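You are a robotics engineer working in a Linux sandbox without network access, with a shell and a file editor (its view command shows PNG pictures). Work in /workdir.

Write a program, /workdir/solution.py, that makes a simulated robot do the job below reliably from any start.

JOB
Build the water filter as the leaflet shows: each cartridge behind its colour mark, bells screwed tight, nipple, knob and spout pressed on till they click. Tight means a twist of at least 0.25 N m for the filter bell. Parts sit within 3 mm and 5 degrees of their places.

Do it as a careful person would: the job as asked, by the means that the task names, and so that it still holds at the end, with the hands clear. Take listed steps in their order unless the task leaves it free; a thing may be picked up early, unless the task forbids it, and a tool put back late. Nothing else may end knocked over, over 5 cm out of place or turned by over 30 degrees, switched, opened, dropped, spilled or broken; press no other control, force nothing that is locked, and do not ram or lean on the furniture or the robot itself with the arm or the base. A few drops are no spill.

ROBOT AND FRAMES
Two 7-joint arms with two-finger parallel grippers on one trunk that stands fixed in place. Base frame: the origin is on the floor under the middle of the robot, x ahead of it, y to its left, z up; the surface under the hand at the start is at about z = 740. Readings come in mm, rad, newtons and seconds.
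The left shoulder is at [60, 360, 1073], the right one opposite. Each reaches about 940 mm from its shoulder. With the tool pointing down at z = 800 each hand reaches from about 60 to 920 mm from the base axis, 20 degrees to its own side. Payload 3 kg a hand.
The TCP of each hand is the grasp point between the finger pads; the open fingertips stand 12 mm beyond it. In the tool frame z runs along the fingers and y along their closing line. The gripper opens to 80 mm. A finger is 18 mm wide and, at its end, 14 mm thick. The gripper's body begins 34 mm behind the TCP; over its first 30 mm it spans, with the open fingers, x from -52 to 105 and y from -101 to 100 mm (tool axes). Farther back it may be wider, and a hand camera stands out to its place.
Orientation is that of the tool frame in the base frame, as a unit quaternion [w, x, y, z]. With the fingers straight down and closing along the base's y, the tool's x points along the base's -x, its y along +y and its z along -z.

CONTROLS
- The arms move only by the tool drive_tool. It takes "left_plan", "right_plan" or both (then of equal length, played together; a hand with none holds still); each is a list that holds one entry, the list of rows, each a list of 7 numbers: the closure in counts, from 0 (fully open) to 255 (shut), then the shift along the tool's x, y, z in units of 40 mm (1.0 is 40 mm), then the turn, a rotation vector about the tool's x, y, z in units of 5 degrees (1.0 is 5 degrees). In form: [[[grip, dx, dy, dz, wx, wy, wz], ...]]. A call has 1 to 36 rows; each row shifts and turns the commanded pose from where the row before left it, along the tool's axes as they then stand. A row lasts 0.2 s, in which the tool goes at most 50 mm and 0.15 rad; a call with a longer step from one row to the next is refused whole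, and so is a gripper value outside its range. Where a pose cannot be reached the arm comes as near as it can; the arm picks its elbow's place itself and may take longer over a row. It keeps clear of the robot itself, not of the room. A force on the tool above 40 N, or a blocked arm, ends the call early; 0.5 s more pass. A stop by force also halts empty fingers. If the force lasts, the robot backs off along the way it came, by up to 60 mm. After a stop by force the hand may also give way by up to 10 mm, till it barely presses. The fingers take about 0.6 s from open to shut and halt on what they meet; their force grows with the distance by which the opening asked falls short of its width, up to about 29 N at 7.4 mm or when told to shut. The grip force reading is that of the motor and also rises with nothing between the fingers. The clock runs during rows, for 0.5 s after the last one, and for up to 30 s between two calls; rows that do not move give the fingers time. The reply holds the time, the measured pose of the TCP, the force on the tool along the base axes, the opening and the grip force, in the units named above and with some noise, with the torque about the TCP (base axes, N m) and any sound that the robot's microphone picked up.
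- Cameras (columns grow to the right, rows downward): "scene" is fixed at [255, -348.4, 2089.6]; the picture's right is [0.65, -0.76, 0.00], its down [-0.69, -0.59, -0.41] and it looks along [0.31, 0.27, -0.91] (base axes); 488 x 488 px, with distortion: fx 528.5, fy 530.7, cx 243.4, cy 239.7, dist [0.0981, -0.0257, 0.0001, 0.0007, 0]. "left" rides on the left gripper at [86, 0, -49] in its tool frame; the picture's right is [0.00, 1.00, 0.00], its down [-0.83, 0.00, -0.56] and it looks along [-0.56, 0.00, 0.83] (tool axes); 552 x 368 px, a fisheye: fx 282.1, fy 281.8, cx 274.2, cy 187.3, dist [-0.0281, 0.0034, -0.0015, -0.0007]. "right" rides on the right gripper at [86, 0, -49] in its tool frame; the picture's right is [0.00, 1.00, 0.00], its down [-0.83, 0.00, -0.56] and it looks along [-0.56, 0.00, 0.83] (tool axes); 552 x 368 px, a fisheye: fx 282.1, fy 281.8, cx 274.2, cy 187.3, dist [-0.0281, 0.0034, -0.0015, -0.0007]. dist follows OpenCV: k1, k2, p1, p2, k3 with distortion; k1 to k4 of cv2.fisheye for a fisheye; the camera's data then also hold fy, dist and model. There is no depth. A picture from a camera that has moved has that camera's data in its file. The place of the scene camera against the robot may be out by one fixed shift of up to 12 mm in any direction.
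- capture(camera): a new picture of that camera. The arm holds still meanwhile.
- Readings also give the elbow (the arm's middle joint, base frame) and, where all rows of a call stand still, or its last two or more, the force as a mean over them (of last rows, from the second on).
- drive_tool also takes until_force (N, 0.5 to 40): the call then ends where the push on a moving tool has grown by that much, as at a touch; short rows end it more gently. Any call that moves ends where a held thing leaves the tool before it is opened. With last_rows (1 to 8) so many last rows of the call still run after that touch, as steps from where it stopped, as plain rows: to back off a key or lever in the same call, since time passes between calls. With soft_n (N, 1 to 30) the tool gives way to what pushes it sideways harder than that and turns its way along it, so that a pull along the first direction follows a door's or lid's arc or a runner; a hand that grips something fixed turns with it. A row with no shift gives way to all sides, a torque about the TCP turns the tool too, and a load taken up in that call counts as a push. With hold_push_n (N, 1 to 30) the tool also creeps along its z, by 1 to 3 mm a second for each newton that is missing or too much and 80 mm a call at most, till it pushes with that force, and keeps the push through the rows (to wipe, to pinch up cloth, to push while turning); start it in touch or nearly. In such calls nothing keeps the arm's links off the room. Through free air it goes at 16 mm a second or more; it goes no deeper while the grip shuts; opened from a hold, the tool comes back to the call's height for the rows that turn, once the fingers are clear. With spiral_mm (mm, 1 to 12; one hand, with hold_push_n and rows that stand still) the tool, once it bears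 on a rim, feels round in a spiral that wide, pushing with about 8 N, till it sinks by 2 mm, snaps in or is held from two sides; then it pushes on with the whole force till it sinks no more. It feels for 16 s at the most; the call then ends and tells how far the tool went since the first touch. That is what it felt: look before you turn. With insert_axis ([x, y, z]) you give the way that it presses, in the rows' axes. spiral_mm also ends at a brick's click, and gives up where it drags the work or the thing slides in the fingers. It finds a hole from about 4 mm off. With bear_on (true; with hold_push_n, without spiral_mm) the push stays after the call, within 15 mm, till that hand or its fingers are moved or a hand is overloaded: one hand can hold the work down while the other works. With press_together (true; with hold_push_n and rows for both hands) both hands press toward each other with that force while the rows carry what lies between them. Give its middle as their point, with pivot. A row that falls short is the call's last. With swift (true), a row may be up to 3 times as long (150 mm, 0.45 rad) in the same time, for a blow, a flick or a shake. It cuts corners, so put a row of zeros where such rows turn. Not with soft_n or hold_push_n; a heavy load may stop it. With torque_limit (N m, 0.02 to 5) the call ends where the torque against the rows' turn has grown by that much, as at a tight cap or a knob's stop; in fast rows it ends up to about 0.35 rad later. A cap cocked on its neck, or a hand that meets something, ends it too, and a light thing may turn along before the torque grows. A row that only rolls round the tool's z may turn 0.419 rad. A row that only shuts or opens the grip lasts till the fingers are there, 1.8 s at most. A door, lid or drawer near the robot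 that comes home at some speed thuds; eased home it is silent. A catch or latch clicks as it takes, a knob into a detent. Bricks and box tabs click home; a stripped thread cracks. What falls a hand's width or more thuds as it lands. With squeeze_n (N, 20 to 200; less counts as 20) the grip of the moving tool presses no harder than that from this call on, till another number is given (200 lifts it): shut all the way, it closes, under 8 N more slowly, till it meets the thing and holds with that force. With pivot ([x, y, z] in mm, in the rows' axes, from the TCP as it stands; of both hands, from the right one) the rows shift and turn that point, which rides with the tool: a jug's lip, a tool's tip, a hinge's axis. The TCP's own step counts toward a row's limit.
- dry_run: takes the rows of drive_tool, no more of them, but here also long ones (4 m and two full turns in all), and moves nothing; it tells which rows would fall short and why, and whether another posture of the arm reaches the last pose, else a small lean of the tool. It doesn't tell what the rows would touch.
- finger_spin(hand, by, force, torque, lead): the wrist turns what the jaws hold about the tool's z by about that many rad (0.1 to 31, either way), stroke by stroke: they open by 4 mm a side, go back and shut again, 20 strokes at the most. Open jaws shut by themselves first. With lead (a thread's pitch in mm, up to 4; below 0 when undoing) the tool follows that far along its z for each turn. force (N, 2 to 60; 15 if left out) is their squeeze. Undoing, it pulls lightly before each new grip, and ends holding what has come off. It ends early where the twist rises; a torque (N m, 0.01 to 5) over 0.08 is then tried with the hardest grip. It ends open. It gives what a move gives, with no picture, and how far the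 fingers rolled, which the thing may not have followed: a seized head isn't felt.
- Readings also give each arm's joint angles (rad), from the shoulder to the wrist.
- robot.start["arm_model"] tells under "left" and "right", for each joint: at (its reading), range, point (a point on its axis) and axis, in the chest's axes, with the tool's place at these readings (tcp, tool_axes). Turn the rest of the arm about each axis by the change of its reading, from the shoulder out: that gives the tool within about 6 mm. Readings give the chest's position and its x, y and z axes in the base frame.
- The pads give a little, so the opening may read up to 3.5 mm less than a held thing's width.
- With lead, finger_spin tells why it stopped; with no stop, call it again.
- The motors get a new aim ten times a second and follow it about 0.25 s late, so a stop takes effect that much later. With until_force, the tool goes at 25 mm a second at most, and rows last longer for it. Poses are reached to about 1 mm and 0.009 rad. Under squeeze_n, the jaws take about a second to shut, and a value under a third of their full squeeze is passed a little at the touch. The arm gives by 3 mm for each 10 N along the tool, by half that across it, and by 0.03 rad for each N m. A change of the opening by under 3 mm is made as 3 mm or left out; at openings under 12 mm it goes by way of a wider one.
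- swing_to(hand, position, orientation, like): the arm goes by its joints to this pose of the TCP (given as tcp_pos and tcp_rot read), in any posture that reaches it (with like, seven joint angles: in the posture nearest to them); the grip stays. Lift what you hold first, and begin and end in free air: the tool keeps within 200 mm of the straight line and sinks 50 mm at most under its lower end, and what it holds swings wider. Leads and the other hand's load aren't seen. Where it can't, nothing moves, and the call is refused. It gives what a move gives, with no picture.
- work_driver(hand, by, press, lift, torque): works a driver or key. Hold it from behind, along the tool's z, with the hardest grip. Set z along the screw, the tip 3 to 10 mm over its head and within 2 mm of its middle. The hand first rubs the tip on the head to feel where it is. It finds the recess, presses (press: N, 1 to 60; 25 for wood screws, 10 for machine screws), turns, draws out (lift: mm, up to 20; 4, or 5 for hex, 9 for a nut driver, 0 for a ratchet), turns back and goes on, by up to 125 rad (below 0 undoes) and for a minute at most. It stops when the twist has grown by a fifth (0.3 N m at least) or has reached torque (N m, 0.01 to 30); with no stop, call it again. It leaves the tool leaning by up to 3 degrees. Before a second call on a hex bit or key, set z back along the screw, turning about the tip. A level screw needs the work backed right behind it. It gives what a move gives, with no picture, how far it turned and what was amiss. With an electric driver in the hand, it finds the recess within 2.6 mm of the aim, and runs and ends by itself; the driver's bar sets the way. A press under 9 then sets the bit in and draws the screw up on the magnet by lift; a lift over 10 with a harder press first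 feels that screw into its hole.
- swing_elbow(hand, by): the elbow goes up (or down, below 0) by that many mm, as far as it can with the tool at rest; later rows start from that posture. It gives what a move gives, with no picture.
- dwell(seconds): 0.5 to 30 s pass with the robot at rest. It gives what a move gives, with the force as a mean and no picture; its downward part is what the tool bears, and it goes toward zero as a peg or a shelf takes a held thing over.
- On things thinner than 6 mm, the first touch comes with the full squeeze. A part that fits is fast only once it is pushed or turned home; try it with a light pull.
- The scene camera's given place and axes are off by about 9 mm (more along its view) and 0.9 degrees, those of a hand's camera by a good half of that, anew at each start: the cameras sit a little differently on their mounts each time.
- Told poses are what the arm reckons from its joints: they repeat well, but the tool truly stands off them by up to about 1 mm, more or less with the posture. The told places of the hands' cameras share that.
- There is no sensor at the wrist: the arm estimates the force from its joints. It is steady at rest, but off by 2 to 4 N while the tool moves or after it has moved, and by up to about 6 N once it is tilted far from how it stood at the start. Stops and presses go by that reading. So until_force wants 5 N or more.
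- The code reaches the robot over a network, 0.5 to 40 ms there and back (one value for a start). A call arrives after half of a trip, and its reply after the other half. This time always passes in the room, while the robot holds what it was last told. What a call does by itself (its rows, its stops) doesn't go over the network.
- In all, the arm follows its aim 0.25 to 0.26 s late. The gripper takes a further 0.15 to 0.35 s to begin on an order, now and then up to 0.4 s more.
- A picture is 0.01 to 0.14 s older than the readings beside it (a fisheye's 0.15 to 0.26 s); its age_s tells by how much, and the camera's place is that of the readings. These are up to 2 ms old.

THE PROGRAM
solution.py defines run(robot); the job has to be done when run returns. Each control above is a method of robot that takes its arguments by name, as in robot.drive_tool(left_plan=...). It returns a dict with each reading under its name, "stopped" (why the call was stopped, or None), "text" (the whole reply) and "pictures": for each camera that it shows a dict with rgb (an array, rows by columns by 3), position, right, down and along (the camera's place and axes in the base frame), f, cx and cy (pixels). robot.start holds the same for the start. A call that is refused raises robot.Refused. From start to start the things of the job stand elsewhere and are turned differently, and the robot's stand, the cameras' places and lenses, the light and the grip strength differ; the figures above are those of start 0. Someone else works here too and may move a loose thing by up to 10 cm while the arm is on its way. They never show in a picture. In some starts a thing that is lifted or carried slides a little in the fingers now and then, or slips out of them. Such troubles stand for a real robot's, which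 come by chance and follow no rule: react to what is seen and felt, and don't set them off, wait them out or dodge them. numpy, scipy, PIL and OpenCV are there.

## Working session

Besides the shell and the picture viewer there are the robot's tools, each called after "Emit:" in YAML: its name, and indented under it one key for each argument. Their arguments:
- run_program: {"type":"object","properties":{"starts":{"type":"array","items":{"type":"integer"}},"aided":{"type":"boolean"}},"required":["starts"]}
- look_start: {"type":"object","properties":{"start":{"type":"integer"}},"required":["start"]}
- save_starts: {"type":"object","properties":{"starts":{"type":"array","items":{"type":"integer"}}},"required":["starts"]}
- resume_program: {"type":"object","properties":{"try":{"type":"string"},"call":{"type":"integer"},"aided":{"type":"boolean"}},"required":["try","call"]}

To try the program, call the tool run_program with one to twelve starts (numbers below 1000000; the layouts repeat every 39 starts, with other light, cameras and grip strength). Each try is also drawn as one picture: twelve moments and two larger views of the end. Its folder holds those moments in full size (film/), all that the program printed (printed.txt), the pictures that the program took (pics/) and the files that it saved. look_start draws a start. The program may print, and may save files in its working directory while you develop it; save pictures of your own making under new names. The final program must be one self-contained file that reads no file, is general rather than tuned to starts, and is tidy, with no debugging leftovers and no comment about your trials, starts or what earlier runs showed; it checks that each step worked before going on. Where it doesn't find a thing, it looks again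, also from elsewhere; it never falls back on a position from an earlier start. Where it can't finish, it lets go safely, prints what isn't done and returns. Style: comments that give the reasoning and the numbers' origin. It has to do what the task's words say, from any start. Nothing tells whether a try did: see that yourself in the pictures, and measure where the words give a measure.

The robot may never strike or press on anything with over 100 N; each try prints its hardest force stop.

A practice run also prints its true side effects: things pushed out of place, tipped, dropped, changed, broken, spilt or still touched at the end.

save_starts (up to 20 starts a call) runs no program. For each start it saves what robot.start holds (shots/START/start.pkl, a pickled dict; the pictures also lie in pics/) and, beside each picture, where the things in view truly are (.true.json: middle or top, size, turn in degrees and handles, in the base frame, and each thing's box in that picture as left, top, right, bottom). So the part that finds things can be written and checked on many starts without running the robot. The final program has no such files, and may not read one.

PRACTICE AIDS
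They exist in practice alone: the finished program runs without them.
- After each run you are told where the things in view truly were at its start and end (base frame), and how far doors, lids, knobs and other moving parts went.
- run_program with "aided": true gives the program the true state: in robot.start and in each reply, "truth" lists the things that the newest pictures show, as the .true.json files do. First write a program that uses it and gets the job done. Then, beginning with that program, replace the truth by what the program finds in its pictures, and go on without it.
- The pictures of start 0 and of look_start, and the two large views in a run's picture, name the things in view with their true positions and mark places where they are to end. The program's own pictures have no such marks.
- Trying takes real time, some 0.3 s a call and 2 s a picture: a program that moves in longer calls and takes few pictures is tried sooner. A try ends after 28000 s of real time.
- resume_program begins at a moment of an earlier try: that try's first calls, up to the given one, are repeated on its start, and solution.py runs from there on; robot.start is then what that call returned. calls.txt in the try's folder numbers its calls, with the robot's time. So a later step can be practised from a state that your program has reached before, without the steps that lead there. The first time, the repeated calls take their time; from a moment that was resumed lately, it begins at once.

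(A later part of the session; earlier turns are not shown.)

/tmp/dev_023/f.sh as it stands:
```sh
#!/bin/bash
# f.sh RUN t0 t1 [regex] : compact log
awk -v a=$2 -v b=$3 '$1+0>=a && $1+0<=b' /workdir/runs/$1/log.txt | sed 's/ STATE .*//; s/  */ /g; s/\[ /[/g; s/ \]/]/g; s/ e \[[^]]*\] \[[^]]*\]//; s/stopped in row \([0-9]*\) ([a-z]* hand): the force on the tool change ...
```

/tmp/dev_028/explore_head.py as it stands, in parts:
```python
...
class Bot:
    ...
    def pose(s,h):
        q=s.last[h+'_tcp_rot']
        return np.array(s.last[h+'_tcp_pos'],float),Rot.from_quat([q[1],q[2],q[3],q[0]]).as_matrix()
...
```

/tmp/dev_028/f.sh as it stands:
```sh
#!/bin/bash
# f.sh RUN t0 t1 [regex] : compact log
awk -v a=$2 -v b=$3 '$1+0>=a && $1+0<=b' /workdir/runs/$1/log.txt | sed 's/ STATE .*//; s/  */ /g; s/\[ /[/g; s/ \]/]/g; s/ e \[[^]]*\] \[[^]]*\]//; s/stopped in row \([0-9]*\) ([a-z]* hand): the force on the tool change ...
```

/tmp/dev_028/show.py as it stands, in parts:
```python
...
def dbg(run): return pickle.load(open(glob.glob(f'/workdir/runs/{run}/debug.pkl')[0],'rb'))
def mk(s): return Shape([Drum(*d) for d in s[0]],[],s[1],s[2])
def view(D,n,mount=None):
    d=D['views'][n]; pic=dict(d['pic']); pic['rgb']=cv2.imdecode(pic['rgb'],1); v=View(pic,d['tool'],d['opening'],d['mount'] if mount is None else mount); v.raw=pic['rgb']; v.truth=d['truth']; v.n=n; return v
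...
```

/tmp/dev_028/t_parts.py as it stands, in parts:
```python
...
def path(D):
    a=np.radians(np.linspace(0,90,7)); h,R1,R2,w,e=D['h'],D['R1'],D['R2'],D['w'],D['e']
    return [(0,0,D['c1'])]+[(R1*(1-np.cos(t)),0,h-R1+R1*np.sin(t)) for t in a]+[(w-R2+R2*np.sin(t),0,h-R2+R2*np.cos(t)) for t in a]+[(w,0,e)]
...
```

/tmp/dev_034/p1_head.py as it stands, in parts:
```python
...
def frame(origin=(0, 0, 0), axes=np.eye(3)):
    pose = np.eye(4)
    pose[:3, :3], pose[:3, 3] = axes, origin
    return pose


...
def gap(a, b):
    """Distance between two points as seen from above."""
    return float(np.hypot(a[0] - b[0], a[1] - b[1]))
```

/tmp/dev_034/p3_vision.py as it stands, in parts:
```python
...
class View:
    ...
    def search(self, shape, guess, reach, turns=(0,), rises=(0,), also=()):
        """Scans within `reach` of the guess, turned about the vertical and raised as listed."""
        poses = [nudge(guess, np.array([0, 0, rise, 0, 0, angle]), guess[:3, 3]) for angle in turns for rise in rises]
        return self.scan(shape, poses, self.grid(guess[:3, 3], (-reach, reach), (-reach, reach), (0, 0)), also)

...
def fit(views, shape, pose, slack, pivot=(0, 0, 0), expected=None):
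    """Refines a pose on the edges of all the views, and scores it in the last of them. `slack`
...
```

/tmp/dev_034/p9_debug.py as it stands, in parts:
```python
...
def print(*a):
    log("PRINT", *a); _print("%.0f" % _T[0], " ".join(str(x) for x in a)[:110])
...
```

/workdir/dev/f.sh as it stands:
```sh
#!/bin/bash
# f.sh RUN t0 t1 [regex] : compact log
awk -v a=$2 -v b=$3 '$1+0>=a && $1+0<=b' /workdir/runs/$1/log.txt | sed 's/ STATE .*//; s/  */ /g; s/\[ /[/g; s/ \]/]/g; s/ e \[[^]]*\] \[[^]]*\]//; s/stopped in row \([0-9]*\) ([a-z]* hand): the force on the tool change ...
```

Emit:
run_program:
  starts: [1065,1066,1067,1068,1069,1070,1071,1072,1073,1074,1075,1055]
  aided: true

```text
start 1065: the program ran to its end; ended at 865 s after 386 calls; force stops 0; side effects: none; picture: runs/036_start1065/film.png
truly, at the start (base frame, mm): filter base middle [737.0, -81.0, 769.0], turned -89.0 degrees; seal ring middle [635.0, 337.0, 754.0], turned -91.0 degrees; sediment cartridge middle [821.0, 244.0, 792.0], turned -91.0 degrees; seal ring middle [633.0, 249.0, 754.0], turned -91.0 degrees; carbon cartridge middle [819.0, 156.0, 792.0], turned -91.0 degrees; seal ring middle [631.0, 161.0, 754.0], turned -91.0 degrees; ceramic cartridge middle [823.0, 332.0, 792.0], turned -91.0 degrees; filter bell middle [796.0, -298.0, 804.0], turned -83.0 degrees; filter bell middle [808.0, -385.0, 804.0], turned -83.0 degrees; filter bell middle [819.0, -473.0, 804.0], turned -83.0 degrees; hose nipple middle [730.0, 176.0, 770.0], turned -91.0 degrees; swan spout middle [660.0, -457.0, 817.0], turned 7.0 degrees; tap knob middle [625.0, -339.0, 755.0], turned -83.0 degrees; baking tray middle [723.0, -396.0, 749.0], turned -83.0 degrees
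truly, at the end (base frame, mm): filter base middle [738.0, -81.0, 769.0], turned -90.0 degrees; seal ring middle [762.0, -81.0, 776.0], turned -128.0 degrees; sediment cartridge middle [763.0, 5.0, 822.0], turned -111.0 degrees; seal ring middle [762.0, 5.0, 776.0], turned -113.0 degrees; carbon cartridge middle [762.0, -81.0, 822.0], turned -90.0 degrees; seal ring middle [762.0, -167.0, 776.0], turned -90.0 degrees; ceramic cartridge middle [762.0, -167.0, 822.0], turned -113.0 degrees; filter bell middle [763.0, 5.0, 838.0], turned -46.0 degrees; filter bell middle [762.0, -81.0, 838.0], turned -34.0 degrees; filter bell middle [762.0, -167.0, 838.0], turned -57.0 degrees; hose nipple middle [696.0, 32.0, 800.0], turned -106.0 degrees; swan spout middle [665.0, -192.0, 848.0], turned -90.0 degrees; tap knob middle [695.0, -123.0, 791.0], turned -79.0 degrees; baking tray middle [723.0, -396.0, 749.0], turned -83.0 degrees; aluminium tray middle [731.0, 246.0, 749.0], turned -91.0 degrees
862 The filter is built.
end 865 s, 386 calls

start 1066: the program ran to its end; ended at 853 s after 388 calls; force stops 0; side effects: none; picture: runs/036_start1066/film.png
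truly, at the start (base frame, mm): filter base middle [761.0, 17.0, 769.0], turned -89.0 degrees; seal ring middle [673.0, 449.0, 754.0], turned -93.0 degrees; sediment cartridge middle [856.0, 350.0, 792.0], turned -93.0 degrees; seal ring middle [668.0, 361.0, 754.0], turned -93.0 degrees; carbon cartridge middle [851.0, 262.0, 792.0], turned -93.0 degrees; seal ring middle [663.0, 273.0, 754.0], turned -93.0 degrees; ceramic cartridge middle [861.0, 438.0, 792.0], turned -93.0 degrees; filter bell middle [843.0, -207.0, 804.0], turned -84.0 degrees; filter bell middle [852.0, -295.0, 804.0], turned -84.0 degrees; filter bell middle [861.0, -382.0, 804.0], turned -84.0 degrees; hose nipple middle [762.0, 286.0, 770.0], turned -93.0 degrees; swan spout middle [703.0, -362.0, 817.0], turned 6.0 degrees; tap knob middle [671.0, -243.0, 755.0], turned -84.0 degrees; aluminium tray middle [766.0, 356.0, 749.0], turned -93.0 degrees
truly, at the end (base frame, mm): filter base middle [763.0, 18.0, 769.0], turned -90.0 degrees; seal ring middle [787.0, -68.0, 776.0], turned -119.0 degrees; sediment cartridge middle [787.0, 104.0, 822.0], turned -119.0 degrees; seal ring middle [787.0, 18.0, 776.0], turned -125.0 degrees; carbon cartridge middle [787.0, 18.0, 822.0], turned -88.0 degrees; seal ring middle [786.0, 104.0, 776.0], turned -109.0 degrees; ceramic cartridge middle [787.0, -68.0, 822.0], turned -150.0 degrees; filter bell middle [787.0, -68.0, 838.0], turned -73.0 degrees; filter bell middle [787.0, 104.0, 838.0], turned -25.0 degrees; filter bell middle [787.0, 18.0, 838.0], turned -58.0 degrees; hose nipple middle [720.0, 130.0, 800.0], turned -105.0 degrees; swan spout middle [691.0, -93.0, 848.0], turned -91.0 degrees; tap knob middle [720.0, -25.0, 791.0],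 turned -78.0 degrees; aluminium tray middle [766.0, 355.0, 749.0], turned -93.0 degrees; baking tray middle [768.0, -304.0, 749.0], turned -84.0 degrees
849 The filter is built.
end 853 s, 388 calls

start 1067: the program ran to its end; ended at 875 s after 395 calls; force stops 0; side effects: none; picture: runs/036_start1067/film.png
truly, at the start (base frame, mm): filter base middle [666.0, -32.0, 769.0], turned -91.0 degrees; seal ring middle [612.0, 390.0, 754.0], turned -102.0 degrees; sediment cartridge middle [778.0, 265.0, 792.0], turned -102.0 degrees; seal ring middle [594.0, 304.0, 754.0], turned -102.0 degrees; carbon cartridge middle [760.0, 179.0, 792.0], turned -102.0 degrees; seal ring middle [576.0, 218.0, 754.0], turned -102.0 degrees; ceramic cartridge middle [796.0, 351.0, 792.0], turned -102.0 degrees; filter bell middle [763.0, -238.0, 804.0], turned -89.0 degrees; filter bell middle [765.0, -326.0, 804.0], turned -89.0 degrees; filter bell middle [768.0, -414.0, 804.0], turned -89.0 degrees; hose nipple middle [675.0, 216.0, 770.0], turned -102.0 degrees; swan spout middle [612.0, -381.0, 817.0], turned 1.0 degrees; tap knob middle [589.0, -260.0, 755.0], turned -89.0 degrees; aluminium tray middle [690.0, 284.0, 749.0], turned -102.0 degrees; baking tray middle [680.0, -328.0, 749.0], turned -89.0 degrees
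truly, at the end (base frame, mm): filter base middle [667.0, -32.0, 769.0], turned -92.0 degrees; seal ring middle [690.0, -32.0, 776.0], turned -117.0 degrees; sediment cartridge middle [694.0, 53.0, 822.0], turned -127.0 degrees; seal ring middle [694.0, 54.0, 776.0], turned -123.0 degrees; carbon cartridge middle [691.0, -33.0, 822.0], turned -101.0 degrees; seal ring middle [688.0, -118.0, 776.0], turned -127.0 degrees; ceramic cartridge middle [687.0, -118.0, 822.0], turned -155.0 degrees; filter bell middle [687.0, -118.0, 838.0], turned -81.0 degrees; filter bell middle [691.0, -33.0, 838.0], turned -94.0 degrees; filter bell middle [694.0, 53.0, 838.0], turned -34.0 degrees; hose nipple middle [628.0, 82.0, 800.0], turned -114.0 degrees; swan spout middle [590.0, -140.0, 848.0], turned -93.0 degrees; tap knob middle [622.0, -73.0, 791.0], turned -84.0 degrees; baking tray middle [681.0, -328.0, 749.0], turned -89.0 degrees; aluminium tray middle [690.0, 284.0, 749.0], turned -102.0 degrees
872 The filter is built.
end 875 s, 395 calls

start 1068: the program ran to its end; ended at 818 s after 389 calls; force stops 0; side effects: none; picture: runs/036_start1068/film.png
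truly, at the start (base frame, mm): filter base middle [640.0, -27.0, 769.0], turned -95.0 degrees; seal ring middle [612.0, 390.0, 754.0], turned -102.0 degrees; sediment cartridge middle [778.0, 265.0, 792.0], turned -102.0 degrees; seal ring middle [594.0, 304.0, 754.0], turned -102.0 degrees; carbon cartridge middle [760.0, 179.0, 792.0], turned -102.0 degrees; seal ring middle [576.0, 218.0, 754.0], turned -102.0 degrees; ceramic cartridge middle [796.0, 351.0, 792.0], turned -102.0 degrees; filter bell middle [766.0, -269.0, 804.0], turned -96.0 degrees; filter bell middle [756.0, -357.0, 804.0], turned -96.0 degrees; filter bell middle [746.0, -444.0, 804.0], turned -96.0 degrees; hose nipple middle [675.0, 216.0, 770.0], turned -102.0 degrees; swan spout middle [596.0, -391.0, 817.0], turned -6.0 degrees; tap knob middle [590.0, -268.0, 755.0], turned -96.0 degrees; aluminium tray middle [690.0, 284.0, 749.0], turned -102.0 degrees; baking tray middle [672.0, -348.0, 749.0], turned -96.0 degrees; yellow t-shirt middle [810.0, 583.0, 766.0], its own corners (two of the hem, then the upper outer ends) [[775.0, 600.0, 742.0], [761.0, 581.0, 742.0], [809.0, 497.0, 741.0], [723.0, 680.0, 741.0]], the middle of its top edge [820.0, 637.0, 741.0], 24% lying open
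truly, at the end (base frame, mm): filter base middle [641.0, -27.0, 769.0], turned -96.0 degrees; seal ring middle [656.0, -115.0, 776.0], turned -133.0 degrees; sediment cartridge middle [674.0, 55.0, 822.0], turned -127.0 degrees; seal ring middle [675.0, 56.0, 776.0], turned -130.0 degrees; carbon cartridge middle [665.0, -30.0, 822.0], turned -96.0 degrees; seal ring middle [665.0, -30.0, 776.0], turned -125.0 degrees; ceramic cartridge middle [656.0, -115.0, 822.0], turned -156.0 degrees; filter bell middle [665.0, -30.0, 838.0], turned -85.0 degrees; filter bell middle [674.0, 55.0, 838.0], turned -87.0 degrees; filter bell middle [656.0, -115.0, 838.0], turned -72.0 degrees; hose nipple middle [611.0, 89.0, 800.0], turned -115.0 degrees; swan spout middle [557.0, -131.0, 848.0], turned -96.0 degrees; tap knob middle [594.0, -65.0, 791.0], turned -88.0 degrees; baking tray middle [672.0, -348.0, 749.0], turned -96.0 degrees; aluminium tray middle [690.0, 284.0, 749.0], turned -102.0 degrees
815 The filter is built.
end 818 s, 389 calls

start 1069: the program ran to its end; ended at 873 s after 416 calls; force stops 0; side effects: none; picture: runs/036_start1069/film.png
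truly, at the start (base frame, mm): filter base middle [649.0, -24.0, 769.0], turned -91.0 degrees; seal ring middle [602.0, 393.0, 754.0], turned -100.0 degrees; sediment cartridge middle [772.0, 275.0, 792.0], turned -100.0 degrees; seal ring middle [587.0, 306.0, 754.0], turned -100.0 degrees; carbon cartridge middle [758.0, 188.0, 792.0], turned -100.0 degrees; seal ring middle [573.0, 219.0, 754.0], turned -100.0 degrees; ceramic cartridge middle [787.0, 362.0, 792.0], turned -100.0 degrees; filter bell middle [742.0, -246.0, 804.0], turned -86.0 degrees; filter bell middle [748.0, -333.0, 804.0], turned -86.0 degrees; filter bell middle [754.0, -421.0, 804.0], turned -86.0 degrees; hose nipple middle [672.0, 221.0, 770.0], turned -100.0 degrees; swan spout middle [597.0, -396.0, 817.0], turned 4.0 degrees; tap knob middle [569.0, -276.0, 755.0], turned -86.0 degrees; baking tray middle [664.0, -339.0, 749.0], turned -86.0 degrees; aluminium tray middle [684.0, 290.0, 749.0], turned -100.0 degrees
truly, at the end (base frame, mm): filter base middle [648.0, -24.0, 769.0], turned -92.0 degrees; seal ring middle [671.0, -25.0, 776.0], turned -131.0 degrees; sediment cartridge middle [674.0, 61.0, 822.0], turned -123.0 degrees; seal ring middle [674.0, 61.0, 776.0], turned -124.0 degrees; carbon cartridge middle [672.0, -25.0, 822.0], turned -98.0 degrees; seal ring middle [669.0, -110.0, 776.0], turned -126.0 degrees; ceramic cartridge middle [669.0, -111.0, 822.0], turned -152.0 degrees; filter bell middle [669.0, -111.0, 838.0], turned -75.0 degrees; filter bell middle [674.0, 61.0, 838.0], turned -36.0 degrees; filter bell middle [672.0, -25.0, 838.0], turned -62.0 degrees; hose nipple middle [608.0, 89.0, 800.0], turned -113.0 degrees; swan spout middle [572.0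, -134.0, 848.0], turned -93.0 degrees; tap knob middle [604.0, -66.0, 791.0], turned -82.0 degrees; baking tray middle [664.0, -339.0, 749.0], turned -86.0 degrees; aluminium tray middle [684.0, 290.0, 749.0], turned -100.0 degrees
118 seal ring 3: the ring does not lie flat round the neck
870 The filter is built.
end 873 s, 416 calls

start 1070: the program ran to its end; ended at 870 s after 413 calls; force stops 0; side effects: none; picture: runs/036_start1070/film.png
truly, at the start (base frame, mm): filter base middle [726.0, 22.0, 769.0], turned -94.0 degrees; seal ring middle [654.0, 451.0, 754.0], turned -96.0 degrees; sediment cartridge middle [833.0, 345.0, 792.0], turned -96.0 degrees; seal ring middle [646.0, 364.0, 754.0], turned -96.0 degrees; carbon cartridge middle [824.0, 258.0, 792.0], turned -96.0 degrees; seal ring middle [637.0, 276.0, 754.0], turned -96.0 degrees; ceramic cartridge middle [842.0, 433.0, 792.0], turned -96.0 degrees; filter bell middle [806.0, -196.0, 804.0], turned -86.0 degrees; filter bell middle [812.0, -284.0, 804.0], turned -86.0 degrees; filter bell middle [818.0, -372.0, 804.0], turned -86.0 degrees; hose nipple middle [737.0, 284.0, 770.0], turned -96.0 degrees; swan spout middle [661.0, -347.0, 817.0], turned 4.0 degrees; tap knob middle [632.0, -227.0, 755.0], turned -86.0 degrees; baking tray middle [727.0, -290.0, 749.0], turned -86.0 degrees; aluminium tray middle [743.0, 354.0, 749.0], turned -96.0 degrees
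truly, at the end (base frame, mm): filter base middle [727.0, 23.0, 769.0], turned -95.0 degrees; seal ring middle [744.0, -65.0, 776.0], turned -124.0 degrees; sediment cartridge middle [758.0, 107.0, 822.0], turned -126.0 degrees; seal ring middle [758.0, 107.0, 776.0], turned -133.0 degrees; carbon cartridge middle [751.0, 21.0, 822.0], turned -104.0 degrees; seal ring middle [751.0, 21.0, 776.0], turned -119.0 degrees; ceramic cartridge middle [744.0, -65.0, 822.0], turned -149.0 degrees; filter bell middle [744.0, -65.0, 838.0], turned -85.0 degrees; filter bell middle [758.0, 106.0, 838.0], turned -96.0 degrees; filter bell middle [751.0, 21.0, 838.0], turned -66.0 degrees; hose nipple middle [694.0, 138.0, 800.0], turned -104.0 degrees; swan spout middle [646.0, -83.0, 848.0], turned -95.0 degrees; tap knob middle [681.0, -17.0, 791.0], turned -118.0 degrees; aluminium tray middle [743.0, 354.0, 749.0], turned -96.0 degrees; baking tray middle [727.0, -290.0, 749.0], turned -86.0 degrees
574 setting on bell 3: the right hand was stopped in row 7 (right hand): the held thing left the tool; the command
762 knob: the knob is not where it was seen
867 The filter is built.
end 870 s, 413 calls

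start 1071: the program ran to its end; ended at 820 s after 385 calls; force stops 0; side effects: none; picture: runs/036_start1071/film.png
truly, at the start (base frame, mm): filter base middle [710.0, 80.0, 769.0], turned -90.0 degrees; seal ring middle [662.0, 491.0, 754.0], turned -102.0 degrees; sediment cartridge middle [828.0, 365.0, 792.0], turned -102.0 degrees; seal ring middle [644.0, 404.0, 754.0], turned -102.0 degrees; carbon cartridge middle [810.0, 279.0, 792.0], turned -102.0 degrees; seal ring middle [626.0, 318.0, 754.0], turned -102.0 degrees; ceramic cartridge middle [846.0, 451.0, 792.0], turned -102.0 degrees; filter bell middle [808.0, -171.0, 804.0], turned -96.0 degrees; filter bell middle [800.0, -259.0, 804.0], turned -96.0 degrees; filter bell middle [791.0, -346.0, 804.0], turned -96.0 degrees; hose nipple middle [725.0, 316.0, 770.0], turned -102.0 degrees; swan spout middle [640.0, -295.0, 817.0], turned -6.0 degrees; tap knob middle [633.0, -172.0, 755.0], turned -96.0 degrees; aluminium tray middle [740.0, 384.0, 749.0], turned -102.0 degrees; baking tray middle [715.0, -251.0, 749.0], turned -96.0 degrees
truly, at the end (base frame, mm): filter base middle [710.0, 81.0, 769.0], turned -91.0 degrees; seal ring middle [732.0, -5.0, 776.0], turned -116.0 degrees; sediment cartridge middle [736.0, 166.0, 822.0], turned -130.0 degrees; seal ring middle [734.0, 80.0, 776.0], turned -131.0 degrees; carbon cartridge middle [734.0, 81.0, 822.0], turned -144.0 degrees; seal ring middle [736.0, 166.0, 776.0], turned -102.0 degrees; ceramic cartridge middle [733.0, -5.0, 822.0], turned -148.0 degrees; filter bell middle [733.0, -6.0, 838.0], turned -93.0 degrees; filter bell middle [736.0, 166.0, 838.0], turned -96.0 degrees; filter bell middle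 [734.0, 80.0, 838.0], turned -73.0 degrees; hose nipple middle [669.0, 194.0, 800.0], turned -113.0 degrees; swan spout middle [636.0, -30.0, 848.0], turned -91.0 degrees; tap knob middle [667.0, 39.0, 791.0], turned -80.0 degrees; aluminium tray middle [740.0, 384.0, 749.0], turned -102.0 degrees; baking tray middle [715.0, -251.0, 749.0], turned -96.0 degrees
817 The filter is built.
end 820 s, 385 calls

start 1072: the program ran to its end; ended at 868 s after 404 calls; force stops 0; side effects: none; picture: runs/036_start1072/film.png
truly, at the start (base frame, mm): filter base middle [716.0, -27.0, 769.0], turned -92.0 degrees; seal ring middle [662.0, 391.0, 754.0], turned -102.0 degrees; sediment cartridge middle [828.0, 265.0, 792.0], turned -102.0 degrees; seal ring middle [644.0, 304.0, 754.0], turned -102.0 degrees; carbon cartridge middle [810.0, 179.0, 792.0], turned -102.0 degrees; seal ring middle [626.0, 218.0, 754.0], turned -102.0 degrees; ceramic cartridge middle [846.0, 351.0, 792.0], turned -102.0 degrees; filter bell middle [805.0, -252.0, 804.0], turned -86.0 degrees; filter bell middle [811.0, -340.0, 804.0], turned -86.0 degrees; filter bell middle [818.0, -427.0, 804.0], turned -86.0 degrees; hose nipple middle [725.0, 216.0, 770.0], turned -102.0 degrees; swan spout middle [660.0, -403.0, 817.0], turned 4.0 degrees; tap knob middle [632.0, -283.0, 755.0], turned -86.0 degrees; aluminium tray middle [740.0, 284.0, 749.0], turned -102.0 degrees; baking tray middle [727.0, -346.0, 749.0], turned -86.0 degrees
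truly, at the end (base frame, mm): filter base middle [716.0, -27.0, 769.0], turned -93.0 degrees; seal ring middle [736.0, -113.0, 776.0], turned -123.0 degrees; sediment cartridge middle [745.0, 57.0, 822.0], turned -124.0 degrees; seal ring middle [745.0, 57.0, 776.0], turned -123.0 degrees; carbon cartridge middle [740.0, -28.0, 822.0], turned -93.0 degrees; seal ring middle [740.0, -28.0, 776.0], turned -133.0 degrees; ceramic cartridge middle [736.0, -114.0, 822.0], turned -157.0 degrees; filter bell middle [736.0, -114.0, 838.0], turned -80.0 degrees; filter bell middle [745.0, 58.0, 838.0], turned -44.0 degrees; filter bell middle [740.0, -28.0, 838.0], turned -65.0 degrees; hose nipple middle [679.0, 87.0, 800.0], turned -108.0 degrees; swan spout middle [639.0, -136.0, 848.0], turned -92.0 degrees; tap knob middle [671.0, -68.0, 791.0], turned -83.0 degrees; baking tray middle [727.0, -346.0, 749.0], turned -86.0 degrees; aluminium tray middle [740.0, 284.0, 749.0], turned -102.0 degrees
358 setting on bell 1: the right hand was stopped in row 6 (right hand): the held thing left the tool; the command
864 The filter is built.
end 868 s, 404 calls

start 1073: the program ran to its end; ended at 807 s after 385 calls; force stops 0; side effects: none; picture: runs/036_start1073/film.png
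truly, at the start (base frame, mm): filter base middle [660.0, -20.0, 769.0], turned -90.0 degrees; seal ring middle [612.0, 390.0, 754.0], turned -102.0 degrees; sediment cartridge middle [778.0, 265.0, 792.0], turned -102.0 degrees; seal ring middle [594.0, 304.0, 754.0], turned -102.0 degrees; carbon cartridge middle [760.0, 179.0, 792.0], turned -102.0 degrees; seal ring middle [576.0, 218.0, 754.0], turned -102.0 degrees; ceramic cartridge middle [796.0, 351.0, 792.0], turned -102.0 degrees; filter bell middle [755.0, -255.0, 804.0], turned -96.0 degrees; filter bell middle [746.0, -342.0, 804.0], turned -96.0 degrees; filter bell middle [737.0, -430.0, 804.0], turned -96.0 degrees; hose nipple middle [675.0, 216.0, 770.0], turned -102.0 degrees; swan spout middle [586.0, -378.0, 817.0], turned -6.0 degrees; tap knob middle [579.0, -255.0, 755.0], turned -96.0 degrees; baking tray middle [661.0, -334.0, 749.0], turned -96.0 degrees; aluminium tray middle [690.0, 284.0, 749.0], turned -102.0 degrees
truly, at the end (base frame, mm): filter base middle [660.0, -19.0, 769.0], turned -91.0 degrees; seal ring middle [683.0, -104.0, 776.0], turned -136.0 degrees; sediment cartridge middle [685.0, 66.0, 822.0], turned -125.0 degrees; seal ring middle [686.0, 66.0, 776.0], turned -131.0 degrees; carbon cartridge middle [684.0, -20.0, 822.0], turned -100.0 degrees; seal ring middle [684.0, -20.0, 776.0], turned -121.0 degrees; ceramic cartridge middle [683.0, -105.0, 822.0], turned -154.0 degrees; filter bell middle [683.0, -105.0, 838.0], turned -87.0 degrees; filter bell middle [686.0, 67.0, 838.0], turned -88.0 degrees; filter bell middle [684.0, -19.0, 838.0], turned -71.0 degrees; hose nipple middle [619.0, 93.0, 800.0], turned -113.0 degrees; swan spout middle [587.0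, -130.0, 848.0], turned -91.0 degrees; tap knob middle [617.0, -61.0, 791.0], turned -80.0 degrees; baking tray middle [661.0, -334.0, 749.0], turned -96.0 degrees; aluminium tray middle [690.0, 284.0, 749.0], turned -102.0 degrees
804 The filter is built.
end 807 s, 385 calls

start 1074: the program ran to its end; ended at 823 s after 386 calls; force stops 0; side effects: none; picture: runs/036_start1074/film.png
truly, at the start (base frame, mm): filter base middle [711.0, 26.0, 769.0], turned -86.0 degrees; seal ring middle [662.0, 441.0, 754.0], turned -102.0 degrees; sediment cartridge middle [828.0, 315.0, 792.0], turned -102.0 degrees; seal ring middle [644.0, 354.0, 754.0], turned -102.0 degrees; carbon cartridge middle [810.0, 229.0, 792.0], turned -102.0 degrees; seal ring middle [626.0, 268.0, 754.0], turned -102.0 degrees; ceramic cartridge middle [846.0, 401.0, 792.0], turned -102.0 degrees; filter bell middle [820.0, -198.0, 804.0], turned -92.0 degrees; filter bell middle [818.0, -286.0, 804.0], turned -92.0 degrees; filter bell middle [815.0, -374.0, 804.0], turned -92.0 degrees; hose nipple middle [725.0, 266.0, 770.0], turned -102.0 degrees; swan spout middle [661.0, -332.0, 817.0], turned -2.0 degrees; tap knob middle [645.0, -210.0, 755.0], turned -92.0 degrees; aluminium tray middle [740.0, 334.0, 749.0], turned -102.0 degrees; baking tray middle [733.0, -283.0, 749.0], turned -92.0 degrees
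truly, at the end (base frame, mm): filter base middle [712.0, 27.0, 769.0], turned -89.0 degrees; seal ring middle [738.0, -58.0, 776.0], turned -128.0 degrees; sediment cartridge middle [734.0, 113.0, 822.0], turned -126.0 degrees; seal ring middle [736.0, 27.0, 776.0], turned -121.0 degrees; carbon cartridge middle [736.0, 27.0, 822.0], turned -141.0 degrees; seal ring middle [735.0, 113.0, 776.0], turned -108.0 degrees; ceramic cartridge middle [738.0, -59.0, 822.0], turned -149.0 degrees; filter bell middle [738.0, -59.0, 838.0], turned -75.0 degrees; filter bell middle [736.0, 27.0, 838.0], turned -95.0 degrees; filter bell middle [734.0, 113.0, 838.0], turned -86.0 degrees; hose nipple middle [667.0, 138.0, 800.0], turned -114.0 degrees; swan spout middle [642.0, -87.0, 848.0], turned -89.0 degrees; tap knob middle [670.0, -17.0, 791.0], turned -77.0 degrees; aluminium tray middle [739.0, 335.0, 749.0], turned -102.0 degrees; baking tray middle [733.0, -283.0, 749.0], turned -92.0 degrees
819 The filter is built.
end 823 s, 386 calls

start 1075: the program ran to its end; ended at 827 s after 384 calls; force stops 0; side effects: none; picture: runs/036_start1075/film.png
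truly, at the start (base frame, mm): filter base middle [691.0, -131.0, 769.0], turned -92.0 degrees; seal ring middle [654.0, 298.0, 754.0], turned -102.0 degrees; sediment cartridge middle [819.0, 172.0, 792.0], turned -102.0 degrees; seal ring middle [635.0, 212.0, 754.0], turned -102.0 degrees; carbon cartridge middle [800.0, 86.0, 792.0], turned -102.0 degrees; seal ring middle [617.0, 126.0, 754.0], turned -102.0 degrees; ceramic cartridge middle [837.0, 258.0, 792.0], turned -102.0 degrees; filter bell middle [825.0, -337.0, 804.0], turned -90.0 degrees; filter bell middle [825.0, -425.0, 804.0], turned -90.0 degrees; filter bell middle [825.0, -513.0, 804.0], turned -90.0 degrees; hose nipple middle [716.0, 123.0, 770.0], turned -102.0 degrees; swan spout middle [670.0, -477.0, 817.0], turned 0.0 degrees; tap knob middle [650.0, -355.0, 755.0], turned -90.0 degrees; baking tray middle [740.0, -425.0, 749.0], turned -90.0 degrees; aluminium tray middle [731.0, 191.0, 749.0], turned -102.0 degrees
truly, at the end (base frame, mm): filter base middle [691.0, -129.0, 769.0], turned -93.0 degrees; seal ring middle [715.0, -130.0, 776.0], turned -132.0 degrees; sediment cartridge middle [720.0, -45.0, 822.0], turned -121.0 degrees; seal ring middle [719.0, -44.0, 776.0], turned -123.0 degrees; carbon cartridge middle [715.0, -131.0, 822.0], turned -99.0 degrees; seal ring middle [710.0, -217.0, 776.0], turned -142.0 degrees; ceramic cartridge middle [710.0, -216.0, 822.0], turned -116.0 degrees; filter bell middle [715.0, -131.0, 838.0], turned -70.0 degrees; filter bell middle [720.0, -45.0, 838.0], turned -41.0 degrees; filter bell middle [710.0, -217.0, 838.0], turned -58.0 degrees; hose nipple middle [654.0, -15.0, 800.0], turned -114.0 degrees; swan spout middle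 [613.0, -237.0, 848.0], turned -93.0 degrees; tap knob middle [645.0, -170.0, 791.0], turned -58.0 degrees; baking tray middle [740.0, -425.0, 749.0], turned -90.0 degrees; aluminium tray middle [731.0, 191.0, 749.0], turned -102.0 degrees
824 The filter is built.
end 827 s, 384 calls

start 1055: the program ran to its end; ended at 819 s after 387 calls; force stops 0; side effects: none; picture: runs/036_start1055/film.png
truly, at the start (base frame, mm): filter base middle [671.0, 21.0, 769.0], turned -89.0 degrees; seal ring middle [607.0, 451.0, 754.0], turned -100.0 degrees; sediment cartridge middle [777.0, 333.0, 792.0], turned -100.0 degrees; seal ring middle [592.0, 364.0, 754.0], turned -100.0 degrees; carbon cartridge middle [762.0, 246.0, 792.0], turned -100.0 degrees; seal ring middle [577.0, 277.0, 754.0], turned -100.0 degrees; ceramic cartridge middle [792.0, 419.0, 792.0], turned -100.0 degrees; filter bell middle [752.0, -200.0, 804.0], turned -92.0 degrees; filter bell middle [748.0, -288.0, 804.0], turned -92.0 degrees; filter bell middle [745.0, -375.0, 804.0], turned -92.0 degrees; hose nipple middle [677.0, 279.0, 770.0], turned -100.0 degrees; swan spout middle [591.0, -333.0, 817.0], turned -2.0 degrees; tap knob middle [576.0, -211.0, 755.0], turned -92.0 degrees; aluminium tray middle [688.0, 348.0, 749.0], turned -100.0 degrees; baking tray middle [663.0, -284.0, 749.0], turned -92.0 degrees
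truly, at the end (base frame, mm): filter base middle [671.0, 21.0, 769.0], turned -89.0 degrees; seal ring middle [697.0, -64.0, 776.0], turned -120.0 degrees; sediment cartridge middle [694.0, 107.0, 822.0], turned -125.0 degrees; seal ring middle [696.0, 21.0, 776.0], turned -124.0 degrees; carbon cartridge middle [695.0, 21.0, 822.0], turned -94.0 degrees; seal ring middle [694.0, 108.0, 776.0], turned -99.0 degrees; ceramic cartridge middle [697.0, -64.0, 822.0], turned -149.0 degrees; filter bell middle [697.0, -64.0, 838.0], turned -85.0 degrees; filter bell middle [695.0, 22.0, 838.0], turned -96.0 degrees; filter bell middle [694.0, 107.0, 838.0], turned -89.0 degrees; hose nipple middle [627.0, 132.0, 800.0], turned -115.0 degrees; swan spout middle [601.0, -92.0, 848.0], turned -89.0 degrees; tap knob middle [629.0, -23.0, 791.0], turned -78.0 degrees; aluminium tray middle [688.0, 348.0, 749.0], turned -100.0 degrees; baking tray middle [663.0, -284.0, 749.0], turned -92.0 degrees
816 The filter is built.
end 819 s, 387 calls
```

```bash
cd /workdir && grep -h -i "torque" runs/036_start1066/log.txt runs/036_start1065/log.txt runs/036_start1055/log.txt | sed 's/.*F \[/F [/' | cut -c1-330; cat > /tmp/m.py <<'E'
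import sys; sys.path.insert(0,'/workdir/dev')
from show import *
S={}
for run in [g.split('/')[-1] for p in ('036','034') for g in sorted(glob.glob(f'/workdir/runs/{p}*'))]:
    D=dbg(run); best={}
    for f in D['fits']:
        v=D['views'][f['n']]
        if f['name']=='base': kind='calib' if f['n']<40 and v['t']<45 else 'track'
        elif f['expected'] is None: kind='sight'
        elif v['opening']<{'ring':8,'cartridge':40,'bell':62,'nipple':14,'knob':30,'spout':14}[f['name']]: kind='held'
        else: kind='inspect'
        k=(f['name'],kind,f['n']); best[k]=max(best.get(k,-1),f['score'])
    for (a,b,n),s in best.items(): S.setdefault((a,b),[]).append((round(s,2),run[-4:]+'/'+run[1:3],n))
for k in sorted(S): s=sorted(S[k]); print(k,len(s),'med',s[len(s)//2][0],s[:4])
E
python3 /tmp/m.py
```

```text
F [-0.13, -0.53, 0.49] o 72.5 g 0.1 ['fingers rolled: 12.078', 'strokes: 6', 'stopped: the twist at the wrist rose to the torque asked for']
F [0.37, -1.37, -0.28] o 73.1 g 0.0 ['fingers rolled: 11.903', 'strokes: 6', 'stopped: the twist at the wrist rose to the torque asked for']
F [-0.73, 0.35, -0.12] o 72.5 g 0.0 ['fingers rolled: 12.846', 'strokes: 7', 'stopped: the twist at the wrist rose to the torque asked for']
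F [0.17, -0.67, 0.62] o 72.6 g 0.0 ['fingers rolled: 12.078', 'strokes: 6', 'stopped: the twist at the wrist rose to the torque asked for']
F [0.76, 0.87, -0.37] o 72.6 g 0.0 ['fingers rolled: 12.758', 'strokes: 7', 'stopped: the twist at the wrist rose to the torque asked for']
F [-0.63, -1.4, 0.53] o 72.6 g 0.1 ['fingers rolled: 12.741', 'strokes: 7', 'stopped: the twist at the wrist rose to the torque asked for']
F [1.13, 0.75, -0.45] o 72.8 g 0.1 ['fingers rolled: 12.235', 'strokes: 6', 'stopped: the twist at the wrist rose to the torque asked for']
F [3.46, 0.66, -1.03] o 72.5 g 0.0 ['fingers rolled: 12.235', 'strokes: 6', 'stopped: the twist at the wrist rose to the torque asked for']
F [-0.86, 0.29, 1.25] o 72.5 g 0.0 ['fingers rolled: 12.584', 'strokes: 7', 'stopped: the twist at the wrist rose to the torque asked for']
('base', 'calib') 194 med 0.79 [(0.68, '1072/36', 13), (0.71, '1057/34', 13), (0.71, '1069/36', 13), (0.72, '1064/34', 13)]
('base', 'track') 1130 med 0.83 [(0.49, '1066/36', 209), (0.56, '1053/34', 41), (0.59, '1071/36', 209), (0.6, '1060/34', 41)]
('bell', 'held') 144 med 0.79 [(0.7, '1066/36', 207), (0.72, '1072/36', 224), (0.73, '1069/36', 271), (0.73, '1072/36', 292)]
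('bell', 'inspect') 144 med 0.84 [(0.77, '1065/36', 294), (0.78, '1072/36', 265), (0.79, '1062/34', 240), (0.79, '1066/36', 215)]
('bell', 'sight') 150 med 0.8 [(0.72, '1066/36', 203), (0.74, '1066/36', 200), (0.75, '1064/34', 242), (0.75, '1066/36', 238)]
('cartridge', 'held') 144 med 0.81 [(0.66, '1075/36', 164), (0.67, '1070/36', 162), (0.67, '1072/36', 163), (0.68, '1069/36', 191)]
('cartridge', 'inspect') 72 med 0.79 [(0.69, '1075/36', 170), (0.7, '1055/36', 168), (0.72, '1061/34', 155), (0.72, '1073/36', 169)]
('cartridge', 'sight') 146 med 0.82 [(0.26, '1055/34', 155), (0.28, '1055/34', 158), (0.7, '1065/36', 177), (0.72, '1055/36', 176)]
('knob', 'held') 48 med 0.86 [(0.77, '1054/34', 305), (0.77, '1072/36', 356), (0.81, '1065/36', 344), (0.81, '1068/36', 346)]
('knob', 'inspect') 24 med 0.88 [(0.84, '1070/36', 383), (0.85, '1061/34', 339), (0.85, '1069/36', 382), (0.85, '1072/36', 370)]
('knob', 'sight') 52 med 0.89 [(-0.11, '1070/36', 353), (0.36, '1061/34', 307), (0.63, '1058/34', 303), (0.81, '1061/34', 322)]
('nipple', 'held') 48 med 0.78 [(0.59, '1059/34', 282), (0.68, '1074/36', 313), (0.7, '1071/36', 311), (0.71, '1054/34', 277)]
('nipple', 'inspect') 24 med 0.63 [(0.46, '1074/36', 326), (0.48, '1060/34', 295), (0.5, '1055/34', 305), (0.54, '1070/36', 341)]
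('nipple', 'sight') 48 med 0.7 [(0.57, '1053/34', 309), (0.61, '1065/36', 303), (0.63, '1066/36', 304), (0.64, '1058/34', 272)]
('ring', 'held') 144 med 0.78 [(0.5, '1053/34', 69), (0.51, '1054/34', 97), (0.51, '1064/34', 69), (0.51, '1073/36', 78)]
('ring', 'inspect') 74 med 0.9 [(0.79, '1061/34', 83), (0.83, '1055/36', 61), (0.83, '1061/34', 115), (0.83, '1065/36', 92)]
('ring', 'sight') 144 med 0.7 [(0.29, '1060/34', 88), (0.34, '1075/36', 70), (0.36, '1070/36', 70), (0.36, '1075/36', 101)]
('spout', 'held') 48 med 0.64 [(0.19, '1072/36', 385), (0.29, '1062/34', 333), (0.5, '1069/36', 399), (0.51, '1059/34', 338)]
('spout', 'inspect') 24 med 0.64 [(0.56, '1072/36', 403), (0.6, '1055/36', 386), (0.6, '1066/36', 387), (0.61, '1061/34', 365)]
('spout', 'sight') 53 med 0.81 [(0.57, '1062/34', 333), (0.58, '1069/36', 399), (0.6, '1059/34', 338), (0.61, '1060/34', 337)]
```

```bash
cd /workdir && W=190 dev/f.sh 036_start1069 72 140 | cut -c1-190
```

```text
 74.1 #44 l [667.4 -73.4 937.1] hd-38 tl12 F [-0.22, 0.66, 2.03] o 5.4 g 17.6 
 74.1 fit ring v45 sc 0.65 [651.75 -93.89 927.65] lean [-0.15 -0.06] yaw -37.7 vs exp [0.07 0.93 2.71] [0.23 0.08 0.] | err [-1.26 1.11 1.65] tilt 1 yaw -125.0
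 74.1 fit ring v45 sc 0.88 [653.27 -94.87 927.08] lean [0.19 0.49] yaw -37.7 vs exp [1.87 1.08 2.13] [-0.4 0.02 -0.] | err [0.27 0.15 1.08] tilt 1 yaw -125.0
 74.1 fit base v45 sc 0.88 [648.72 -24.3 740.08] lean [-0. 0.] yaw -90.8 vs exp [-0.16 -0.49 0.08] [-0. -0. -0.04] | err [-0.28 -0.3 0.08] tilt 0 yaw -91.0
 77.6 #46 l [685.2 -88.7 810.2] hd-38 tl12 F [-0.32, -1.69, 1.26] o 5.4 g 17.4 
 77.6 fit ring v47 sc 0.68 [671.37 -109.78 799.54] lean [-0.07 -0.17] yaw -37.6 vs exp [0.01 0.38 -0.34] [0.03 -0.03 0.] | err [0.37 0.22 1.54] tilt 0 yaw -125.0
 77.6 fit ring v47 sc 0.68 [671.4 -109.81 799.52] lean [-0.09 -0.1] yaw -37.6 vs exp [0.06 0.37 -0.36] [-0.01 -0.08 0.] | err [0.4 0.18 1.52] tilt 0 yaw -125.0
 77.6 fit base v47 sc 0.79 [648.95 -24.36 740.34] lean [-0. -0.] yaw -90.7 vs exp [0.06 -0.26 0.34] [0. 0. 0.08] | err [-0.05 -0.36 0.34] tilt 0 yaw -91.0
 81.0 #48 l [685.7 -89.8 804.5] hd-38 tl12 F [0.36, -1.59, 0.79] o 5.4 g 16.8 
 82.1 #49 l [685.8 -89.8 802.4] hd-38 tl12 F [0.33, -2.11, 1.11] o 5.4 g 17.3 
 83.2 #50 l [686.6 -88.8 802.5] hd-38 tl12 F [1.11, -0.86, 0.88] o 12.0 g 0.0 
 87.5 #51 l [478.8 380. 1059.5] hd0 tl0 F [0.58, -0.47, 0.41] o 12.3 g 0.0 
 90.0 #52 r [671.8 -110.2 940.] hd22 tl0 F [-0.71, -0.22, -0.58] o 80.1 g 0.1 
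 90.0 fit base v53 sc 0.83 [648.01 -24.88 740.78] lean [-0. -0.] yaw -90.7 vs exp [0.51 0.35 0.78] [0. 0. 0.08] | err [-0.99 -0.88 0.78] tilt 0 yaw -91.0
 93.5 #54 r [670.6 -111.6 939.7] hd112 tl0 F [0.21, -1.65, -1.21] o 80.1 g 0.1 
 95.0 #55 r [671.7 -110.5 814.] hd112 tl0 F [-0.13, 0.11, -0.65] o 80.1 g 0.0 
 96.1 #56 r [671.7 -110.5 814.] hd112 tl0 F [-0.69, 0.31, -0.39] o 51.0 g 0.0 
 99.0 #57 r [671.1 -110.5 799.6] hd112 tl0 F [-1.2, -1.4, 1.4] o 51.0 g 0.0 ["TOUCH row 12
 100.5 #58 r [671.2 -111.7 899.] hd112 tl0 F [-1.26, 0.01, -0.48] o 51.0 g 0.0 
 103.0 #59 r [671.5 -110.1 899.8] hd52 tl0 F [0.18, -1.78, -1.23] o 51.0 g 0.1 
 104.3 #60 r [670.6 -112.2 813.2] hd52 tl0 F [0.49, -1.28, -1.04] o 51.0 g 0.0 
 105.0 #61 r [670.5 -112.2 813.4] hd52 tl0 F [0.83, -1.25, -0.93] o 51.0 g 0.2 
 107.4 #62 r [670.6 -111.6 803.3] hd52 tl0 F [-1.2, -2.2, -0.2] o 51.0 g 0.1 ["TOUCH row 9
 108.9 #63 r [670.6 -111.2 902.9] hd52 tl0 F [-0.99, -0.61, 0.16] o 51.0 g 0.0 
 111.4 #64 r [672. -111.4 903.2] hd-8 tl0 F [0.46, -1.35, -0.2] o 51.0 g 0.1 
 112.7 #65 r [670.5 -110.9 814.3] hd-8 tl0 F [-1.06, -0.37, -0.57] o 51.0 g 0.0 
 113.4 #66 r [670.5 -110.9 814.5] hd-8 tl0 F [-1.76, -0.32, 0.16] o 51.0 g 0.0 
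 116.5 #67 r [670.3 -110.9 798.1] hd-8 tl0 F [-0.7, -0.6, 0.7] o 51.0 g 0.1 ["TOUCH row 13
 118.0 #68 r [670.6 -110.9 898.2] hd-8 tl0 F [-1.28, -0.28, -0.76] o 51.0 g 0.1 
 118.0 PRINT seal ring 3: the ring does not lie flat round the neck
 119.5 #69 r [670.7 -110.8 928.1] hd-8 tl0 F [-1.74, -0.68, -1.91] o 51.0 g 0.0 
 122.4 #70 r [480. -380.9 1059.1] hd0 tl0 F [-0.43, -0.21, -0.49] o 51.0 g 0.0 
 123.3 #71 l [479.3 380.1 1059.3] hd0 tl0 F [0.65, -0.96, 1.07] o 20.4 g 0.0 
 126.8 #72 l [671.5 -111.7 939.2] hd-13 tl0 F [-0.37, -0.2, 1.93] o 20.4 g 0.0 
 126.8 fit base v73 sc 0.89 [648.65 -24.6 739.94] lean [-0. 0.] yaw -91.0 vs exp [-0.27 -0.58 -0.06] [-0. -0. -0.3] | err [-0.35 -0.6 -0.06] tilt 0 yaw -91.0
 126.8 fit ring v73 sc 0.95 [671.49 -111.07 779.87] lean [3.15 -0.66] yaw 179.1 vs exp [-0.28 0.07 5.87] [-0.6 -3.16 0.] | err [0.6 -0.09 -0.13] tilt 11 yaw -123.0
 130.8 #74 l [480.9 381. 1060.9] hd-0 tl0 F [0.07, -1.23, 2.16] o 20.4 g 0.1 
 133.4 #75 r [671.8 -110.9 939.7] hd22 tl0 F [-0.64, -0.09, -1.15] o 51.0 g 0.1 
 133.4 fit base v76 sc 0.84 [647.57 -25.59 740.24] lean [-0. 0.] yaw -90.6 vs exp [-0.3 0.2 0.24] [-0. -0. 0.34] | err [-1.43 -1.59 0.24] tilt 0 yaw -91.0
 136.9 #77 r [671.6 -111.7 940.5] hd112 tl0 F [-0.98, -0.88, -0.35] o 51.0 g 0.1 
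 138.4 #78 r [669.4 -112.2 813.6] hd112 tl0 F [-0.97, -1.04, -1.71] o 51.0 g 0.0 
 139.5 #79 r [670.2 -111.8 813.6] hd112 tl0 F [-1.42, -0.6, -1.58] o 69.9 g 0.0 
```

```bash
cd /workdir && python3 dev/show.py 036_start1066 207 209 034_start1053 41 036_start1071 209 sc=1 cols=2; W=190 dev/f.sh 036_start1066 0 900 'v20[79]|v21[0-9]'
```

```text
 363.4 fit bell v207 sc 0.70 [650.6 19.32 923.92] lean [-0.08 -0.48] yaw 32.8 vs exp [0.86 0.91 -0.29] [0.39 -0.37 -0.] | err [0.51 -0.18 -0.08] tilt 0 yaw -16.0
 363.4 fit bell v207 sc 0.70 [650.76 19.56 923.89] lean [-0.11 -0.59] yaw 32.8 vs exp [1.13 1.03 -0.32] [0.46 -0.45 0.] | err [0.65 -0.05 -0.11] tilt 0 yaw -16.0
 363.4 fit base v207 sc 0.75 [762.75 17.06 739.82] lean [0. 0.] yaw -89.4 vs exp [0.13 0.12 -0.18] [-0. 0. -0.31] | err [0.75 -0.94 -0.18] tilt 0 yaw -89.0
 367.3 fit bell v209 sc 0.74 [786.82 103.51 800.36] lean [-0.27 -0.07] yaw 32.3 vs exp [-0.08 -0.39 -0.06] [-0.07 0.05 -0.] | err [0.53 -0.57 -0.64] tilt 0 yaw -16.0
 367.3 fit bell v209 sc 0.73 [786.77 103.43 800.08] lean [-0.05 0.08] yaw 32.3 vs exp [-0.16 -0.43 -0.33] [-0.08 0.31 -0.] | err [0.72 -0.49 -0.92] tilt 0 yaw -16.0
 367.3 fit base v209 sc 0.49 [762.19 17.33 739.88] lean [0. 0.] yaw -89.0 vs exp [-0.27 0.33 -0.12] [0. 0. 0.42] | err [0.19 -0.67 -0.12] tilt 0 yaw -89.0
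 375.2 fit base v215 sc 0.77 [761.46 17.53 739.51] lean [0. 0.] yaw -89.1 vs exp [-0.21 -0.72 -0.49] [-0. -0. -0.13] | err [-0.54 -0.47 -0.49] tilt 0 yaw -89.0
 375.2 fit bell v215 sc 0.79 [784.2 103.72 784.95] lean [-0.45 -0.18] yaw -179.1 vs exp [-0.08 0.17 -0.05] [-0.17 0.45 -0.] | err [-0.27 -0.47 -0.05] tilt 0 yaw -16.0
 382.3 fit base v218 sc 0.84 [761.32 17.26 740.26] lean [0. 0.] yaw -89.0 vs exp [0.26 -0.15 0.26] [-0. -0. 0.09] | err [-0.68 -0.74 0.26] tilt 0 yaw -89.0
```

View /workdir/v/a.png

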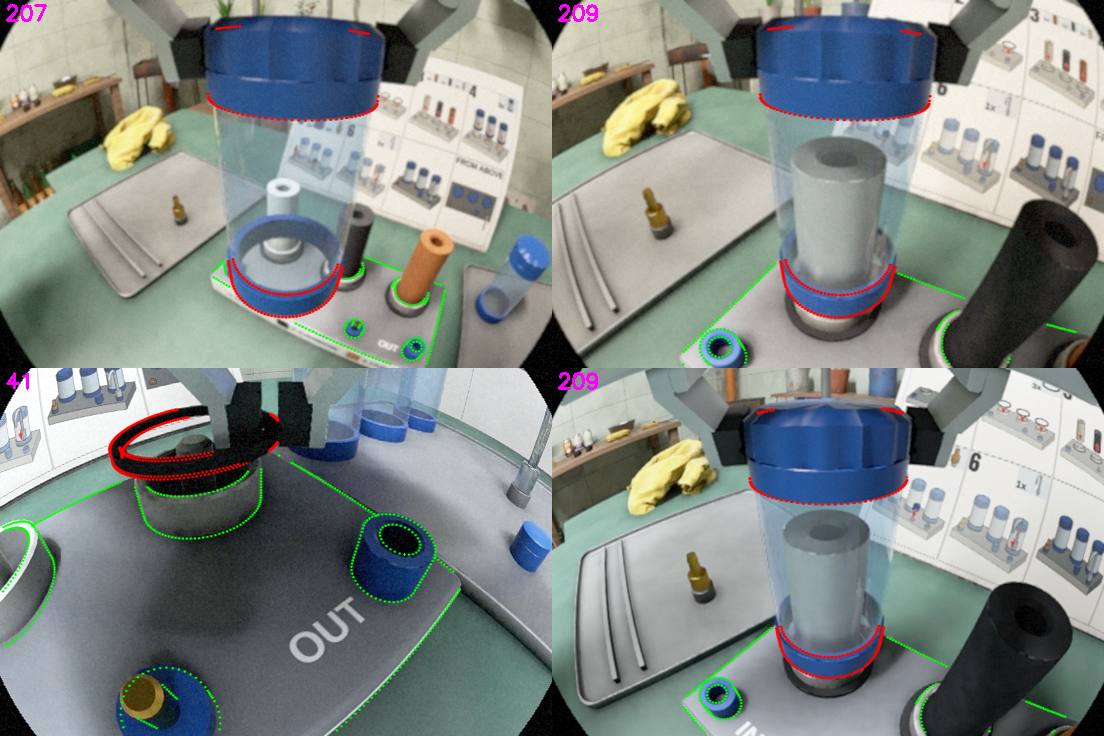

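```bash
cd /workdir && cat > /tmp/s4.py <<'E'
import sys; sys.path.insert(0,'/workdir/dev')
from show import *
rng=np.random.default_rng(1); S={}
for run in [g.split('/')[-1] for p in ('036',) for g in sorted(glob.glob(f'/workdir/runs/{p}*'))][:6]:
    D=dbg(run)
    for f in D['fits']:
        if f['name']!='base' or f['n']<40 or rng.random()<.5: continue
        v=view(D,f['n']); v.in_front=[(mk(s),p) for s,p in f['front']]; shape=mk(f['shape'])
        for dist in (20,40,80):
            a=rng.uniform(0,6.28); pose=frame((dist*np.cos(a),dist*np.sin(a),0))@f['pose']
            hit=v.search(shape,pose,8,range(-3,4))[0]; s=fit([v],shape,hit.pose,(3,3,.3,0,0,1))
            if gap(s.pose[:3,3],f['pose'][:3,3])>3: S.setdefault(dist,[]).append(s.score)
for k,s in S.items(): print(k,len(s),np.percentile(s,[10,50,75,90,97,100]))
E
python3 /tmp/s4.py
```

```text
20 137 [0.18 0.27 0.33 0.37 0.42 0.51]
40 137 [0.02 0.07 0.11 0.16 0.21 0.29]
80 137 [0.01 0.08 0.12 0.21 0.35 0.5 ]
```

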